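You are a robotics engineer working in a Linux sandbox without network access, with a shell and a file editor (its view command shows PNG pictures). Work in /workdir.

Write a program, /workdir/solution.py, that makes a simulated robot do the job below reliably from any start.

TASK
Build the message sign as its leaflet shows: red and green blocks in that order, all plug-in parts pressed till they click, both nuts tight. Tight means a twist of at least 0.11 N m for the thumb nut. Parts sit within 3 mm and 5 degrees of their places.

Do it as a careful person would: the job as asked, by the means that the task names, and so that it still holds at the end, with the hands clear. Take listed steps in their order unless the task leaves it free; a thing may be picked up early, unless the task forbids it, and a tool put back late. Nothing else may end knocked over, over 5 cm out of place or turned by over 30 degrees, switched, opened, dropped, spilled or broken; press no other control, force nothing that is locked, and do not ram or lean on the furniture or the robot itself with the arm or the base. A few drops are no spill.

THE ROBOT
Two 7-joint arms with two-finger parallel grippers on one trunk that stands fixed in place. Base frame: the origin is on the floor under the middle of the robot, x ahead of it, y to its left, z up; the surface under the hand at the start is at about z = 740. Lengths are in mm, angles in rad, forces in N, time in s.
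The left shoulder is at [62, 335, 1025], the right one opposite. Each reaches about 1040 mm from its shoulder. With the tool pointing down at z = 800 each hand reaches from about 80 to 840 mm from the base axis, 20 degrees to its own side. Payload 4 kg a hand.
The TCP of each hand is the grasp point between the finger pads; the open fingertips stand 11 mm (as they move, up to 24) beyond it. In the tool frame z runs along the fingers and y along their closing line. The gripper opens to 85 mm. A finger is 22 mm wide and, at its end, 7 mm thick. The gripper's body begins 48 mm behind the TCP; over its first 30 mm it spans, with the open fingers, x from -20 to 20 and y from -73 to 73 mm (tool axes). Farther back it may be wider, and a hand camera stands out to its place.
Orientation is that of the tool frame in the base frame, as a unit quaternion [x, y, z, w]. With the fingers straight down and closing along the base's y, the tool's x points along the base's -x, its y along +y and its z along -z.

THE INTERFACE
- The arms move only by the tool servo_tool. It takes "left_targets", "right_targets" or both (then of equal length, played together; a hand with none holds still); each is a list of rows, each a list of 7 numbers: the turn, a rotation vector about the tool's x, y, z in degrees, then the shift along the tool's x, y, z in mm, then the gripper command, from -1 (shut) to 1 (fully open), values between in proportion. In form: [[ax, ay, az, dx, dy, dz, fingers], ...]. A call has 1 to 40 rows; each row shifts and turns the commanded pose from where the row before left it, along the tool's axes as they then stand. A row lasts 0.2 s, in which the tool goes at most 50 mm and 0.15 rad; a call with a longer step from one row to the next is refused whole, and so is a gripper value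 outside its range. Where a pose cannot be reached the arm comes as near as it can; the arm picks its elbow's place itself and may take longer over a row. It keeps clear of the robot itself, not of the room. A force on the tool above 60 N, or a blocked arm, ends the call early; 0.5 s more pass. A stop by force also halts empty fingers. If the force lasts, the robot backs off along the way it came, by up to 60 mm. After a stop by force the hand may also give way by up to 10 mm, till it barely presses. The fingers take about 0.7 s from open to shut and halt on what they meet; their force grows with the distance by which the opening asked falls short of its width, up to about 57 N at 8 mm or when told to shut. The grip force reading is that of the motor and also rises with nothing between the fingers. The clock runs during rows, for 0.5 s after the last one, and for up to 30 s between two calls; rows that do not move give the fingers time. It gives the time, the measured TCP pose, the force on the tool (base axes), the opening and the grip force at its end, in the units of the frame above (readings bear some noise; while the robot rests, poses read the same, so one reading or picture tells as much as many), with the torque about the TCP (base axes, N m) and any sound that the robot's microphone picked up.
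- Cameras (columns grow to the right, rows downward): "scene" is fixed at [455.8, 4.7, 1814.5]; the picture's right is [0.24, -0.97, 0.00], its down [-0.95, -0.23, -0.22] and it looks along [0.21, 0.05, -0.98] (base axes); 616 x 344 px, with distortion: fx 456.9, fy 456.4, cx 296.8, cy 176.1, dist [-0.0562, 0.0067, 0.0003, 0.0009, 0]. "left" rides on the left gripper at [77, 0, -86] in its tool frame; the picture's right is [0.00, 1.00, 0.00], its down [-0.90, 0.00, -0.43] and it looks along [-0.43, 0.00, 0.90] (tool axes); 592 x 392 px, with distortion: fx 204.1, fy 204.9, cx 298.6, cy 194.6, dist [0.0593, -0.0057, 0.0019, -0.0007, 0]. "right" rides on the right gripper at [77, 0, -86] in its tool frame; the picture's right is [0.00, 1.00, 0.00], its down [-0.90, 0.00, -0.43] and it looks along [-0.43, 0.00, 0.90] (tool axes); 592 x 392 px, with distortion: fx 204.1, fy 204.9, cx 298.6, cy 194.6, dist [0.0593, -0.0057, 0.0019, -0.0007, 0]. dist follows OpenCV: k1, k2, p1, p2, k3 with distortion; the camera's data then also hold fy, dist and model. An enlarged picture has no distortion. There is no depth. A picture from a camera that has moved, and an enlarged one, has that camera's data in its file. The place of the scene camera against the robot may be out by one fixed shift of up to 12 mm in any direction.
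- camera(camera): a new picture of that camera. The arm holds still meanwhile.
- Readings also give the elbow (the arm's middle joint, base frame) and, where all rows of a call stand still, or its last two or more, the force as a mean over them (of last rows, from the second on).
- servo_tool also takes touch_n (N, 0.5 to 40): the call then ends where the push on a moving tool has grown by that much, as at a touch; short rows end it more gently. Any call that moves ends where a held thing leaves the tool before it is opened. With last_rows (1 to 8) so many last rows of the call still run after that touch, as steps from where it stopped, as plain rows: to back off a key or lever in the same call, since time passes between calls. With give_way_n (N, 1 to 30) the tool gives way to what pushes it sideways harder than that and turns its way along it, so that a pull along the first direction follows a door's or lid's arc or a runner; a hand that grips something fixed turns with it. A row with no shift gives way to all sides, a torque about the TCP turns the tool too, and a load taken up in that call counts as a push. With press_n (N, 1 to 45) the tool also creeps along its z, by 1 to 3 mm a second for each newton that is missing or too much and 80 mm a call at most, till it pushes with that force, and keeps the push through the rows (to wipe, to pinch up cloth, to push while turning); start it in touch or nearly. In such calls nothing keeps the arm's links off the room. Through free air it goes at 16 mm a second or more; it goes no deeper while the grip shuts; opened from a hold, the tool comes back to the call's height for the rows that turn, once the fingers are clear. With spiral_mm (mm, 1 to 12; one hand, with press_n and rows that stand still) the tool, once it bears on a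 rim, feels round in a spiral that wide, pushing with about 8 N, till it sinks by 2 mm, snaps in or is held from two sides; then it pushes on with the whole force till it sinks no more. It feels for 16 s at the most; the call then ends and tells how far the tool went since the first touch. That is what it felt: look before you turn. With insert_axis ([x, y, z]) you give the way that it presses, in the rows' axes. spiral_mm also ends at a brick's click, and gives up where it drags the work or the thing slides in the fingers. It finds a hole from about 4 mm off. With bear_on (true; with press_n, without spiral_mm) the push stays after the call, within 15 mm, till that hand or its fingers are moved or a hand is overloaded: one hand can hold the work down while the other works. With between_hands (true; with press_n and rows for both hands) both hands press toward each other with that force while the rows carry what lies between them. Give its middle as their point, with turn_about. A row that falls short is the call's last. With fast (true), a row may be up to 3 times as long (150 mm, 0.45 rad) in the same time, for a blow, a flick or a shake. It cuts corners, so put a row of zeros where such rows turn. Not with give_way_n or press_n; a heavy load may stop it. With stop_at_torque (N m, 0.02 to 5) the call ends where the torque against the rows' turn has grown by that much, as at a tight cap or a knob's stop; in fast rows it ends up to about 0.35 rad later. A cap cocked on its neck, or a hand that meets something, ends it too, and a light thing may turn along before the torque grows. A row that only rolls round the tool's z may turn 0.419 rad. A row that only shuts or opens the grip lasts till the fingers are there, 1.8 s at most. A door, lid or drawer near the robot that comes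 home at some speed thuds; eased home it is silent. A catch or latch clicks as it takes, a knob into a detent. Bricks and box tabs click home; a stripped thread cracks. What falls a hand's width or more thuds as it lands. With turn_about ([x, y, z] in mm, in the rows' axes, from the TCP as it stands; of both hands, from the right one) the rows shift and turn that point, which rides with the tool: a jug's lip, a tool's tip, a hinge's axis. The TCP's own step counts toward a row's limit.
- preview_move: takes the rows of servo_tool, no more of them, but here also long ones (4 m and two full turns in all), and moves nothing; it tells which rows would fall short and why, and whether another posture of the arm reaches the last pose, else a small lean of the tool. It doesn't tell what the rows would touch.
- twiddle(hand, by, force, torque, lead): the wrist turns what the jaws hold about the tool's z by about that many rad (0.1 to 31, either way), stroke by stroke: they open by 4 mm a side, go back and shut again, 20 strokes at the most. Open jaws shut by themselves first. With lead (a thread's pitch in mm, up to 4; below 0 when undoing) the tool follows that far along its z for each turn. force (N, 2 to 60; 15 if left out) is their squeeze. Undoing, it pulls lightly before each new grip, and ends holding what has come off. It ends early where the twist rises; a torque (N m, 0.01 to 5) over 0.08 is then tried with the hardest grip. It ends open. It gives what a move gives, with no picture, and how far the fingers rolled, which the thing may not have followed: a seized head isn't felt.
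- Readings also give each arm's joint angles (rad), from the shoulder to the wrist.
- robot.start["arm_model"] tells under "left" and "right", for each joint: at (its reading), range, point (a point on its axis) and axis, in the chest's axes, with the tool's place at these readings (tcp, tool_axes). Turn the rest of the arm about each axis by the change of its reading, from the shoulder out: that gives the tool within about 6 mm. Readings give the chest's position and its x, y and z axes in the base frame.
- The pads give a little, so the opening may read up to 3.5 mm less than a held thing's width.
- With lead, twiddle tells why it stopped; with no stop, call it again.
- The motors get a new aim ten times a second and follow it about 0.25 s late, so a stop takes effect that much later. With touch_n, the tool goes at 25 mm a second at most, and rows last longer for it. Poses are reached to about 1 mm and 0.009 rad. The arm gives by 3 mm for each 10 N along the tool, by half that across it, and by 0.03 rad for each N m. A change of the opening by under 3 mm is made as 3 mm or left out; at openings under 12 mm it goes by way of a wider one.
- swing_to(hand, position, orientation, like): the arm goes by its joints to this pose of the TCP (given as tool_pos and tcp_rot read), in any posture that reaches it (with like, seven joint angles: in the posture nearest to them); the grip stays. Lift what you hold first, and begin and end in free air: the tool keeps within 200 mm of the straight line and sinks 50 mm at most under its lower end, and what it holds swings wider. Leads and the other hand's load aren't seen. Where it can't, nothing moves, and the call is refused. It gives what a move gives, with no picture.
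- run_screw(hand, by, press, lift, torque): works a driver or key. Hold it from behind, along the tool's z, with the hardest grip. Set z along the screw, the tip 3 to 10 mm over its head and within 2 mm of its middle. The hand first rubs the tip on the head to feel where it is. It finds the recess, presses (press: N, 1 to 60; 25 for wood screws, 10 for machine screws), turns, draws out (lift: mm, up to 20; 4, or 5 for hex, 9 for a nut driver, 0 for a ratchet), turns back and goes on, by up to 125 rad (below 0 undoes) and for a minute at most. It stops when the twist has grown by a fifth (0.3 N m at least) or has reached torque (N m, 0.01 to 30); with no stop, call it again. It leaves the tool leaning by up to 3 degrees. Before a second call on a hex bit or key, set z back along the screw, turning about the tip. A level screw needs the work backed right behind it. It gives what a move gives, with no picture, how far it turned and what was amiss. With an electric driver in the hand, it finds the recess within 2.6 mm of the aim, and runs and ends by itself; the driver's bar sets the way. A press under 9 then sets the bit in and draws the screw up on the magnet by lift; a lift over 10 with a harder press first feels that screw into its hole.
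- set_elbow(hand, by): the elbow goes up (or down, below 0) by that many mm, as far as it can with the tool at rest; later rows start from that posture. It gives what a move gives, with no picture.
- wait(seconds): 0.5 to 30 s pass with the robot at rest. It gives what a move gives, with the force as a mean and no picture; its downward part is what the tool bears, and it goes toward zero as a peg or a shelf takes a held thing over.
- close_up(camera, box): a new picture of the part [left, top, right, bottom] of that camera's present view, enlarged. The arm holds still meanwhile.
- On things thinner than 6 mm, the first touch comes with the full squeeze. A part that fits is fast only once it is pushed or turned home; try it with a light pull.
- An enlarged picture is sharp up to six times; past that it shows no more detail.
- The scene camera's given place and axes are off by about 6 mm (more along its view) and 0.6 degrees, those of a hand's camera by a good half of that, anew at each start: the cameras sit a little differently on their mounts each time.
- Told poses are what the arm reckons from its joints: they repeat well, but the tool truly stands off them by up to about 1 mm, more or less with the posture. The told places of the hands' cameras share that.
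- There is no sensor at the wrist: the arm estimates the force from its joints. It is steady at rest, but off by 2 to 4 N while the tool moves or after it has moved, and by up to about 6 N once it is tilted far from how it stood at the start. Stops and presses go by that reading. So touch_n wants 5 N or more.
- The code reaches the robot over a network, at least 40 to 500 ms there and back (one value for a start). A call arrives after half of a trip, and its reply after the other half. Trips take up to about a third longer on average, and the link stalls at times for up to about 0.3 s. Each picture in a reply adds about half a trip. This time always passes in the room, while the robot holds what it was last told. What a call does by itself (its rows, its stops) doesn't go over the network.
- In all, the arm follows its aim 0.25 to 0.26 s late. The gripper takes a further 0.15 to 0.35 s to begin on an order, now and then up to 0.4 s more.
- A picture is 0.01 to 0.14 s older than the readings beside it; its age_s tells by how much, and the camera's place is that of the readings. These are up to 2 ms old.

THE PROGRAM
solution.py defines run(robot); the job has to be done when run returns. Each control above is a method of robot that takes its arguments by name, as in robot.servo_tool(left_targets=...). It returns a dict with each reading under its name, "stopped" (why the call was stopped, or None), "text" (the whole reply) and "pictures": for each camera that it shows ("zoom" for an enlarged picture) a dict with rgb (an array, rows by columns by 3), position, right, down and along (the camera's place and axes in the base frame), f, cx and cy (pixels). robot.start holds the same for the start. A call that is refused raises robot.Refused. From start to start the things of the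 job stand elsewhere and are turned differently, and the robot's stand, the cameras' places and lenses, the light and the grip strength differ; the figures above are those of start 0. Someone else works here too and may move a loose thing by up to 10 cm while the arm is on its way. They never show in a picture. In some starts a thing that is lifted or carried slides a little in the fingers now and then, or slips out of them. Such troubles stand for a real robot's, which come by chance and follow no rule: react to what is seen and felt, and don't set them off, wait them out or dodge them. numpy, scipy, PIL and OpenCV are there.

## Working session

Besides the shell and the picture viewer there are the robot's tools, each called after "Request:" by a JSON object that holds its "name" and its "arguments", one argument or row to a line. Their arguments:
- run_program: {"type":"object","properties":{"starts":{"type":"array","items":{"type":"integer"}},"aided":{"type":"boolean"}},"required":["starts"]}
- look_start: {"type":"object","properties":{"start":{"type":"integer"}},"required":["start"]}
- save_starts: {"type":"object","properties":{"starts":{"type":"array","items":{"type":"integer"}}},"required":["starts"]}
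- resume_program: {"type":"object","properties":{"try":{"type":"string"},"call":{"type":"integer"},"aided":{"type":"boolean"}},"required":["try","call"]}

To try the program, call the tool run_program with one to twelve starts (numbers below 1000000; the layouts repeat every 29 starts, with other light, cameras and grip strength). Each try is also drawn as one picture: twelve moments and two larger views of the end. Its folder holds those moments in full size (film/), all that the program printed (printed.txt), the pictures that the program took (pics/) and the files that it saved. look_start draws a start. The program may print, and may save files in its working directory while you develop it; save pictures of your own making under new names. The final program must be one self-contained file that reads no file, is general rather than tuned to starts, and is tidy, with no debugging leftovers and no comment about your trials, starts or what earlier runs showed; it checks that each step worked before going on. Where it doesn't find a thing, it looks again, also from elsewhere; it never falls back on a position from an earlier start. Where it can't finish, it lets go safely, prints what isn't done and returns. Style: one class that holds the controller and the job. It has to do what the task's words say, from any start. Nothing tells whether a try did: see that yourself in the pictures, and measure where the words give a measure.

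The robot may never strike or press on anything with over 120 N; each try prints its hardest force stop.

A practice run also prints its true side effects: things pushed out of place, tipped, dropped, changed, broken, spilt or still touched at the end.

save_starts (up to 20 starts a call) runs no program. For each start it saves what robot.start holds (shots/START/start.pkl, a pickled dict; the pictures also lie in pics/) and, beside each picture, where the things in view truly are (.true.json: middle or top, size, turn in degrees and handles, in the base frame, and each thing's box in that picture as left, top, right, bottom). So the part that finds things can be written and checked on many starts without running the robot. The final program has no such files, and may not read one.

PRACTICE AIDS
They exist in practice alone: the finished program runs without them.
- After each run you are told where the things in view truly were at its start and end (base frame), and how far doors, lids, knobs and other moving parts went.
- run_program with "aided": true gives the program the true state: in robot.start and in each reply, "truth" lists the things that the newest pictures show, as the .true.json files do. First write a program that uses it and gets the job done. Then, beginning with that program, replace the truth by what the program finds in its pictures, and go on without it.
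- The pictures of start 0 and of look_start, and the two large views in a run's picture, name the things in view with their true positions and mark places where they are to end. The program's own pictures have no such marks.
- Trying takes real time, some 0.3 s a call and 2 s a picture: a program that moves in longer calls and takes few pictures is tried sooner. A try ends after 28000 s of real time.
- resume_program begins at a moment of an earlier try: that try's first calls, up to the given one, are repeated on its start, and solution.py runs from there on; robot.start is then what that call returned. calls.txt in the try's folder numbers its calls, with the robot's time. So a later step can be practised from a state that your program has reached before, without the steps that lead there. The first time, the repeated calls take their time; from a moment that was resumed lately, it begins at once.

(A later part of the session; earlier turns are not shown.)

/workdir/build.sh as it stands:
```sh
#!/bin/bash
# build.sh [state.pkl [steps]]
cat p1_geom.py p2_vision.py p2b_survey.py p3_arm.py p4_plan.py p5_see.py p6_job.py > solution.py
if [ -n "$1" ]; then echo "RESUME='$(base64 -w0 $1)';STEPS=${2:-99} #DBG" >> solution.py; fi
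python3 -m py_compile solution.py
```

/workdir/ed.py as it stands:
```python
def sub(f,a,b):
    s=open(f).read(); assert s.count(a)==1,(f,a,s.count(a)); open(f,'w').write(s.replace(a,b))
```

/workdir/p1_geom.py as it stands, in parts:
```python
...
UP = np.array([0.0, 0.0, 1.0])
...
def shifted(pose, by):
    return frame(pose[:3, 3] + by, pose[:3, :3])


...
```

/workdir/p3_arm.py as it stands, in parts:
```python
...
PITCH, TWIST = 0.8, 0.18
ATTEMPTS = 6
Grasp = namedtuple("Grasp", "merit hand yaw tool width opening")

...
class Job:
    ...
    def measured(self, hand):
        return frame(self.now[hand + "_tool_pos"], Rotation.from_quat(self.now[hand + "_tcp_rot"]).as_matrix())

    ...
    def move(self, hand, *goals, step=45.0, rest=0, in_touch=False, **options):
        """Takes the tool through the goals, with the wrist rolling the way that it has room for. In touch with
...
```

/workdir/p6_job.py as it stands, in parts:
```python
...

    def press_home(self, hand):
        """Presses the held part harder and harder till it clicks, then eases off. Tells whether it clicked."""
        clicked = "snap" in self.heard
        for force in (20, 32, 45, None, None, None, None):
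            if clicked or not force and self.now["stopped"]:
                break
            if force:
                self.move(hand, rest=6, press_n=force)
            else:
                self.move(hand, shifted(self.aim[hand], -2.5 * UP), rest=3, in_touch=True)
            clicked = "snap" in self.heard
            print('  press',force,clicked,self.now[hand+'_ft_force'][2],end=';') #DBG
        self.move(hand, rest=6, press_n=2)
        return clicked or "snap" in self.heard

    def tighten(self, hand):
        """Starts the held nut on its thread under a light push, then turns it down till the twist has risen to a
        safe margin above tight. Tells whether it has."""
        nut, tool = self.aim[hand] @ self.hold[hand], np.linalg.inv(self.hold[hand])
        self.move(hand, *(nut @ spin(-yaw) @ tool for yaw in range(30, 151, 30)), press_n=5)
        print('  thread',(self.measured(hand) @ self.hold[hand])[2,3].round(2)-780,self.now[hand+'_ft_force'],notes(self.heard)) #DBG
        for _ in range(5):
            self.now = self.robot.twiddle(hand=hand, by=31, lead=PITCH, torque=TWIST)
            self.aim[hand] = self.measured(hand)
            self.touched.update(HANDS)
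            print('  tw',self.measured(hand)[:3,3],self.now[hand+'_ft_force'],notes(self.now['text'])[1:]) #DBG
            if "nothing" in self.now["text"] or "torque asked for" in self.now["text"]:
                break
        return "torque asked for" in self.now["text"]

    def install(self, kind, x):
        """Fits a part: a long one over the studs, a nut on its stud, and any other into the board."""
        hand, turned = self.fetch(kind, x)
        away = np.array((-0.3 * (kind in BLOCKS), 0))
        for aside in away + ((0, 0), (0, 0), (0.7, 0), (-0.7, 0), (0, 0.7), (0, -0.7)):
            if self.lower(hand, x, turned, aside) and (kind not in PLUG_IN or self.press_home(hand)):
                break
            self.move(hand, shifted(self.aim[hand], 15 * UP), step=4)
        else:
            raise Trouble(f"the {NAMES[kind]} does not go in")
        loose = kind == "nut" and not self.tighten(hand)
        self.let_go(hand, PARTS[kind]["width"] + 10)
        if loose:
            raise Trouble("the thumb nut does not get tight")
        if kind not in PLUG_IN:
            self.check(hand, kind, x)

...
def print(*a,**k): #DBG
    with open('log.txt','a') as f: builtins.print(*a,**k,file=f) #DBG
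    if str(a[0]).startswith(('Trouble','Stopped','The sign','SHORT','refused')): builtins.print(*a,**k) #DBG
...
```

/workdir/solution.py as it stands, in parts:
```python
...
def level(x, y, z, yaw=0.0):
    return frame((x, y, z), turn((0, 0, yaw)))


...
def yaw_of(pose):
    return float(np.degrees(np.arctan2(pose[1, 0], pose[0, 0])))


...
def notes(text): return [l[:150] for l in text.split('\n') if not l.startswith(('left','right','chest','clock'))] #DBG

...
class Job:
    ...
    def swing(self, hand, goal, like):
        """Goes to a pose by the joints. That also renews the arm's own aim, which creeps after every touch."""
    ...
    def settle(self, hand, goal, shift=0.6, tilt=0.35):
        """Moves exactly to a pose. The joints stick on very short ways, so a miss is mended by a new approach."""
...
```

```bash
cd /workdir && grep -E "^P|held|taken|sign|lower" runs/045*/log.txt | cut -c1-170
```

```text
  taken 0.73 [-0.72 -0.   -0.01] [-0.01  0.15 -0.08]
  held 0.74 [-0.   -0.   -0.15] [-0.04  0.17 -0.05] [0.74, 0.73, 0.24, 0.21]
  sign 1.0 [612.77  69.5  739.88] 93.02 [0.12 0.3  0.27]
lower card right [0.65 0.81 4.26] True False 
P touch [ 0.8 -0.6  4.3] -0.4 [0.48 0.17] [0.6, 0.3, 0.1] [-0.1, 0.03, 0.09] False stopped in row 5 (right hand): the force on the tool changed by as much as was asked; t
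P 8 [ 0.9 -0.8  4.2] -0.2 [0.73 0.1 ] [-0.3, -0.6, 6.7] [-0.11, 0.09, 0.09] False None
P 14 [ 0.9 -0.9  4.2] -0.2 [ 0.73 -0.06] [-3.0, -2.3, 14.3] [-0.11, 0.2, 0.12] False None
P 20 [ 0.9 -0.9  4.1] -0.2 [0.73 0.1 ] [-4.8, -3.4, 20.1] [-0.14, 0.31, 0.13] False None
P 26 [ 0.9 -1.   3.9] -0.2 [ 0.73 -0.06] [-7.0, -4.6, 24.8] [-0.13, 0.28, 0.14] False None
P 32 [ 0.8 -1.   3.9] -0.2 [ 0.65 -0.15] [-9.3, -5.9, 31.0] [-0.16, 0.3, 0.12] False None
P 38 [ 0.9 -1.1  3.8] -0.2 [ 0.82 -0.3 ] [-12.1, -7.6, 38.3] [-0.18, 0.39, 0.11] False None
P 45 [ 1.1 -1.3  3.5] -0.2 [ 0.82 -0.3 ] [-14.3, -9.0, 44.5] [-0.17, 0.48, 0.09] False None
P 45 [ 1.1 -1.3  3.4] -0.2 [ 0.82 -0.3 ] [-14.3, -9.0, 44.5] [-0.17, 0.47, 0.11] False None
P 45 [ 1.1 -1.3  3.4] -0.2 [ 0.82 -0.3 ] [-14.2, -9.0, 44.6] [-0.17, 0.47, 0.14] False None
P 2 [ 1.  -0.7  3.5] -0.3 [ 0.57 -0.07] [1.8, 1.2, 1.8] [-0.11, -0.09, 0.0] False None
```

```bash
cd /workdir && cat > tmp/e1.py <<'EOF'
from ed import sub
s=open('p6_job.py').read()
a=s.index('    def press_home('); b=s.index('    def tighten(')
s=s[:a]+'''    def press_home(self, hand):
        """Presses the held part harder and harder till it clicks, then eases off. Tells whether it clicked.
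        The arm bends askew under load, so the aim yields to the sideways force to keep the push straight."""
        clicked, start = "snap" in self.heard, self.aim[hand]
        for force in (12, 22, 33, 45, 45, None, None, None):
            if clicked or not force and self.now["stopped"]:
                break
            straight = shifted(self.aim[hand], np.multiply(self.now[hand + "_ft_force"], (GIVE, GIVE, 0)))
            if force:
                self.move(hand, straight, rest=5, press_n=force)
            else:
                self.move(hand, shifted(straight, -2.5 * UP), rest=3, in_touch=True)
            clicked = "snap" in self.heard
            print('  press',force,clicked,self.now[hand+'_ft_force'][2],self.now[hand+'_ft_force'][:2],(self.measured(hand)-start)[:3,3].round(1)) #DBG
        self.move(hand, shifted(start, (self.aim[hand] - start)[2, 3] * UP), rest=5, press_n=2)
        return clicked or "snap" in self.heard

'''+s[b:]
open('p6_job.py','w').write(s)
sub('p3_arm.py','ATTEMPTS = 6\n','GIVE = 0.17  # mm that the arm yields across the tool for each newton\nATTEMPTS = 6\n')
EOF
./px tmp/e1.py; ./build.sh runs/043_start105/state_275.pkl 1
```

```text
(no output)
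```

Request:
{"name": "resume_program", "arguments": {
  "try": "043_start105",
  "call": 275
}}

```text
start 105: the program ran to its end; ended at 590 s after 85 calls; force stops 0; side effects: none; picture: runs/046_start105/film.png
truly, at the start (base frame, mm): sign back plate middle [611.0, 71.0, 764.0], turned -87.0 degrees; driver board middle [461.0, 264.0, 758.0], turned -89.0 degrees; sign surround middle [493.0, -94.0, 752.0], turned -92.0 degrees; sign window middle [734.0, 259.0, 755.0], turned -90.0 degrees; sign bezel middle [728.0, -149.0, 756.0], turned -87.0 degrees; green dot matrix block middle [574.0, 391.0, 747.0], turned 80.0 degrees; red dot matrix block middle [549.0, 310.0, 747.0], turned 109.0 degrees; red dot matrix block middle [569.0, -337.0, 747.0], turned 168.0 degrees; green dot matrix block middle [577.0, -203.0, 747.0], turned -90.0 degrees; red dot matrix block middle [578.0, 458.0, 747.0], turned -163.0 degrees; red dot matrix block middle [614.0, 309.0, 747.0], turned 151.0 degrees; controller card middle [649.0, -300.0, 747.0], turned -64.0 degrees; buzzer middle [424.0, -64.0, 748.0], turned -47.0 degrees; thumb nut middle [514.0, -363.0, 747.0], turned 2.0 degrees; thumb nut middle [700.0, -382.0, 747.0], turned 158.0 degrees; parts rest middle [461.0, 264.0, 747.0], turned -89.0 degrees
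truly, at the end (base frame, mm): sign back plate middle [611.0, 70.0, 764.0], turned -87.0 degrees; driver board middle [612.0, 70.0, 756.0], turned -87.0 degrees; sign surround middle [493.0, -94.0, 752.0], turned -92.0 degrees; sign window middle [734.0, 259.0, 755.0], turned -90.0 degrees; sign bezel middle [728.0, -149.0, 756.0], turned -87.0 degrees; green dot matrix block middle [606.0, 167.0, 762.0], turned -87.0 degrees; red dot matrix block middle [608.0, 128.0, 762.0], turned 93.0 degrees; red dot matrix block middle [615.0, 12.0, 762.0], turned -87.0 degrees; green dot matrix block middle [613.0, 51.0, 762.0], turned -87.0 degrees; red dot matrix block middle [617.0, -27.0, 762.0], turned 93.0 degrees; red dot matrix block middle [611.0, 90.0, 762.0], turned 93.0 degrees; controller card middle [618.0, -61.0, 762.0], turned 93.0 degrees; buzzer middle [605.0, 202.0, 762.0], turned -89.0 degrees; thumb nut middle [514.0, -363.0, 747.0], turned 2.0 degrees; thumb nut middle [700.0, -382.0, 747.0], turned 158.0 degrees; power lead middle [569.0, -475.0, 743.0]
The sign is built.
```

```bash
cd /workdir && grep -E "press|held|taken|sign|lower" runs/046*/log.txt | cut -c1-170
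```

```text
  taken 0.74 [-0.44  0.   -0.01] [0.01 0.17 0.09]
  held 0.7 [ 0.01 -0.   -0.03] [-0.04  0.31 -0.05] [0.7, 0.67, 0.43, 0.43]
  sign 0.99 [612.52  69.58 739.9 ] 93.02 [0.11 0.3  0.27]
lower card right [-0.19  0.01  4.45] True False 
  press 12 False 11.8 [-3.7, -2.4] [ 0.   0.2 -0.5]
  press 22 False 22.0 [-5.8, -4.0] [ 0.1  0.4 -1. ]
  press 33 False 33.5 [-8.7, -4.8] [ 0.1  0.3 -1.1]
  press 45 False 44.4 [-9.6, -6.7] [ 0.   0.2 -1.3]
  press 45 False 45.0 [-7.7, -4.6] [-0.1  0.1 -1.4]
  press None False 47.4 [-7.0, -4.4] [-0.1 -0.  -1.5]
  press None False 51.2 [-6.8, -4.3] [ 0.1 -0.2 -1.6]
  press None False 52.9 [-4.4, -3.1] [ 0.  -0.3 -1.7]
  held 0.76 [-0.03  0.    0.26] [ 0.06 -0.06  0.08] [0.76, 0.3, 0.21, 0.22]
  sign 0.98 [612.    69.39 739.9 ] 93.03 [0.11 0.29 0.27]
lower card right [0.25 0.24 4.43] True False 
  press 12 False 12.1 [-3.8, -1.1] [ 0.6  0.6 -0.7]
  press 22 False 22.7 [-7.4, -3.3] [ 0.7  0.5 -0.7]
  press 33 False 33.4 [-7.2, -4.8] [ 0.6  0.5 -0.7]
  press 45 False 44.9 [-10.3, -5.9] [ 0.7  0.4 -0.8]
  press 45 False 45.3 [-7.9, -4.7] [ 0.7  0.4 -0.9]
  press None False 47.0 [-5.9, -3.9] [ 0.6  0.3 -1. ]
  press None False 49.2 [-5.1, -3.6] [ 0.6  0.2 -1. ]
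  press None False 53.1 [-4.8, -3.7] [ 0.5  0.2 -1.1]
  held 0.75 [-0.03  0.    0.37] [ 0.08 -0.02  0.11] [0.75, 0.2, 0.19, 0.19]
  sign 1.0 [611.98  69.46 739.87] 93.02 [0.11 0.29 0.26]
lower card right [ 0.05 -0.28  4.19] True False 
  press 12 False 12.6 [-4.8, -0.9] [ 0.6  0.  -0.1]
  press 22 False 22.7 [-6.4, -3.3] [ 0.6 -0.1 -0.3]
  press 33 False 34.2 [-8.8, -4.8] [ 0.6 -0.1 -0.4]
  press 45 False 44.8 [-9.6, -5.6] [ 0.6 -0.2 -0.5]
  press 45 False 45.0 [-7.0, -4.4] [ 0.6 -0.3 -0.6]
  press None False 47.6 [-6.7, -4.1] [ 0.5 -0.4 -0.6]
  press None False 49.1 [-4.5, -3.0] [ 0.4 -0.5 -0.7]
  press None False 53.1 [-4.5, -3.2] [ 0.4 -0.5 -0.8]
  held 0.76 [-0.03 -0.    0.38] [0.02 0.08 0.03] [0.76, 0.38, 0.22, 0.21]
  sign 0.96 [612.27  69.4  739.91] 92.97 [0.11 0.29 0.27]
lower card right [-0.03 -0.48  4.33] True False 
  press 12 False 12.3 [-4.6, -0.9] [ 0.5 -0.1 -0.5]
  press 22 False 21.8 [-6.4, -2.4] [ 0.6  0.3 -1.7]
  press 33 False 33.3 [-9.1, -4.3] [ 0.7  0.3 -1.8]
  press 45 True 45.9 [-10.4, -5.3] [ 0.4  0.4 -5.1]
The sign is built.
```

```bash
cd /workdir && cat > tmp/exp2.py <<'EOF'
def feel_in(self,hand,home):
    seat=home@self.hold[hand]; sg=level(*seat[:3,3],yaw_of(self.sign))
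    def at(): return (np.linalg.inv(sg)@self.measured(hand)@self.hold[hand])[:3,3].round(1)
    for mode,off in [('s',(0,0)),('s',(1.5,0)),('s',(-2.5,0)),('s',(0,1.5)),('d',(0,0)),('d',(1.2,0)),('d',(-2.2,0)),('d',(0,1.3)),('d',(0,-1.3))]:
        h=shifted(home,sg[:3,:3]@[*off,0])
        self.move(hand,shifted(h,25*UP)); self.swing(hand,shifted(h,25*UP),self.now[hand+'_joint angles'])
        self.settle(hand,shifted(h,11*UP))
        self.move(hand,shifted(h,-UP),step=3,touch_n=6)
        a=at()
        if mode=='s':
            self.move(hand,rest=3,press_n=10,spiral_mm=2.5)
            print('OFF',mode,off,a,at(),self.now[hand+'_ft_force'],notes(self.heard))
        else:
            self.move(hand,rest=4,press_n=16); L=[at()]; c=self.aim[hand]
            for d in ((-2.5,0),(0,2.5),(2.5,0),(0,-2.5),(-2.5,0),(0,0)):
                self.move(hand,shifted(c,sg[:3,:3]@[*d,0]+(self.aim[hand]-c)[2,3]*UP),step=1,press_n=16); L.append(at())
            print('OFF',mode,off,a,*L,self.now[hand+'_ft_force'],'snap' in self.heard)
        self.move(hand,rest=5,press_n=2)
        self.move(hand,shifted(self.aim[hand],16*UP),step=4,in_touch=True)
    raise SystemExit
Job.feel_in=feel_in
_r=run
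def run(robot):
    try: _r(robot)
    except SystemExit: pass
EOF
./build.sh runs/043_start105/state_275.pkl 1 && cat tmp/exp2.py >> solution.py
```

```text
(no output)
```

Request:
{"name": "resume_program", "arguments": {
  "try": "043_start105",
  "call": 275
}}

```text
start 105: the program ran to its end; ended at 690 s after 129 calls; force stops 0; side effects: sign card is still touched; picture: runs/047_start105/film.png
truly, at the start (base frame, mm): sign back plate middle [611.0, 71.0, 764.0], turned -87.0 degrees; driver board middle [461.0, 264.0, 758.0], turned -89.0 degrees; sign surround middle [493.0, -94.0, 752.0], turned -92.0 degrees; sign window middle [734.0, 259.0, 755.0], turned -90.0 degrees; sign bezel middle [728.0, -149.0, 756.0], turned -87.0 degrees; green dot matrix block middle [574.0, 391.0, 747.0], turned 80.0 degrees; red dot matrix block middle [549.0, 310.0, 747.0], turned 109.0 degrees; red dot matrix block middle [569.0, -337.0, 747.0], turned 168.0 degrees; green dot matrix block middle [577.0, -203.0, 747.0], turned -90.0 degrees; red dot matrix block middle [578.0, 458.0, 747.0], turned -163.0 degrees; red dot matrix block middle [614.0, 309.0, 747.0], turned 151.0 degrees; controller card middle [649.0, -300.0, 747.0], turned -64.0 degrees; buzzer middle [424.0, -64.0, 748.0], turned -47.0 degrees; thumb nut middle [514.0, -363.0, 747.0], turned 2.0 degrees; thumb nut middle [700.0, -382.0, 747.0], turned 158.0 degrees; parts rest middle [461.0, 264.0, 747.0], turned -89.0 degrees
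truly, at the end (base frame, mm): sign back plate middle [610.0, 66.0, 764.0], turned -88.0 degrees; driver board middle [610.0, 66.0, 756.0], turned -88.0 degrees; sign surround middle [493.0, -94.0, 752.0], turned -92.0 degrees; sign window middle [734.0, 259.0, 755.0], turned -90.0 degrees; sign bezel middle [728.0, -149.0, 756.0], turned -87.0 degrees; green dot matrix block middle [606.0, 163.0, 762.0], turned -88.0 degrees; red dot matrix block middle [608.0, 124.0, 762.0], turned 92.0 degrees; red dot matrix block middle [613.0, 8.0, 762.0], turned -88.0 degrees; green dot matrix block middle [611.0, 46.0, 762.0], turned -88.0 degrees; red dot matrix block middle [614.0, -31.0, 762.0], turned 92.0 degrees; red dot matrix block middle [609.0, 85.0, 762.0], turned 92.0 degrees; controller card middle [620.0, -61.0, 781.0], turned 93.0 degrees; buzzer middle [605.0, 198.0, 762.0], turned -90.0 degrees; thumb nut middle [700.0, -382.0, 747.0], turned 158.0 degrees; parts rest middle [728.0, -149.0, 747.0], turned -87.0 degrees; buzzer holder middle [640.0, -220.0, 745.0], turned -90.0 degrees
SHORT right  [-9.56 -0.78 -3.3 ] 1.1609931325876361 108 [0.169, 1.021, -0.607, 1.147, 0.55, 1.126, 0.841] [413.0, -276.0, 1248.0] [0.1, 3.9, -3.3] []
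SHORT right  [ -5.03 -12.87  -2.39] 0.22146467205037773 107 [0.185, 1.007, -0.553, 1.147, 0.52, 1.121, 0.876] [409.0, -271.1, 1253.1] [-0.4, -0.6, -0.5] []
```

```bash
cd /workdir && grep -E "OFF|held|taken|sign" runs/047*/log.txt | cut -c1-330
```

```text
  taken 0.73 [-0.22  0.   -0.01] [-0.    0.12  0.01]
  held 0.76 [-0.03 -0.   -0.24] [-0.03 -0.2  -0.03] [0.76, 0.76, 0.38, 0.37]
  sign 0.97 [612.78  69.27 739.9 ] 93.02 [0.11 0.3  0.27]
OFF s (0, 0) [0.  0.2 4.6] [-0.6  2.5  4.3] [1.1, 0.1, -0.7] ['the right tool went since the first touch: [-2.3, -0.6, -0.4]', 'stopped in row 3 (right hand): it sank and bears again, or is held from two sides; the commanded pose is now the measured one']
OFF s (1.5, 0) [ 1.5 -0.2  4.4] [-1.5  2.7  2.8] [5.9, 0.5, 6.2] ['the right tool went since the first touch: [-3.6, -3.8, -1.8]']
OFF s (-2.5, 0) [-2.9 -0.1  4.4] [-3.9  4.1  3.6] [-5.1, -3.6, 8.9] ['the right tool went since the first touch: [-4.2, -1.1, -0.8]']
OFF s (0, 1.5) [-0.5  1.   4.2] [-11.1   4.9   4.2] [0.0, 1.2, 9.0] ['the right tool went since the first touch: [-3.7, -11.0, -0.1]']
OFF d (0, 0) [-0.5  0.4  6.2] [ 0.1 -0.4  4.3] [ 0.1 -0.4  4.3] [ 0.  -0.5  4.3] [ 0.2 -0.5  4.3] [ 0.2 -1.9  4.2] [ 0.2 -2.   4.2] [ 0.2 -2.   4.2] [-1.7, -2.2, 16.3] False
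OFF d (1.2, 0) [ 0.8 -0.3  6.5] [ 1.  -0.6  6.3] [ 1.  -0.6  6.3] [ 1.  -0.6  6.3] [ 1.  -0.6  6.3] [ 1.1 -0.6  6.3] [ 1.  -0.6  6.3] [ 1.1 -0.7  6.3] [-3.5, -3.5, 15.4] False
OFF d (-2.2, 0) [-2.6 -0.6  4. ] [-1.8 -1.1  4.1] [-1.7 -1.2  4.2] [-1.7 -1.2  4.2] [-1.2 -2.4  4.2] [-0.9 -2.6  3.8] [-0.9 -2.7  4. ] [-1.  -2.6  3.9] [-2.2, -1.3, 16.9] False
OFF d (0, 1.3) [-0.7  1.5  4.2] [-0.7  1.3  4.1] [-0.6  1.2  4.1] [-0.6  1.4  4.1] [0.4 0.4 4.2] [ 0.2 -0.8  4.2] [ 0.3 -0.8  4.2] [ 0.3 -0.9  4.2] [-4.0, -1.2, 17.0] False
OFF d (0, -1.3) [ 0.6 -2.   4.3] [ 0.6 -2.1  4.2] [ 0.7 -2.1  4.2] [ 0.7 -2.2  4.2] [ 0.7 -2.2  4.2] [ 0.6 -2.6  4.2] [ 0.7 -2.8  4.2] [ 0.6 -2.9  4.2] [-1.0, -1.1, 16.5] False
```

```bash
cd /workdir && cat > tmp/e1.py <<'EOF'
from ed import sub
sub('p6_job.py','for aside in away + ((0, 0), (0, 0), (0.7, 0), (-0.7, 0), (0, 0.7), (0, -0.7)):','for aside in away + RETRIES:')
sub('p3_arm.py','ATTEMPTS = 6\n','ATTEMPTS = 6\nRETRIES = ((0, 0), (-0.7, 0), (0.7, 0), (0, 0), (0, 0.7), (0, -0.7), (-1.4, 0), (1.4, 0))  # mm beside a seat\n')
EOF
./px tmp/e1.py; ./build.sh
```

```text
(no output)
```

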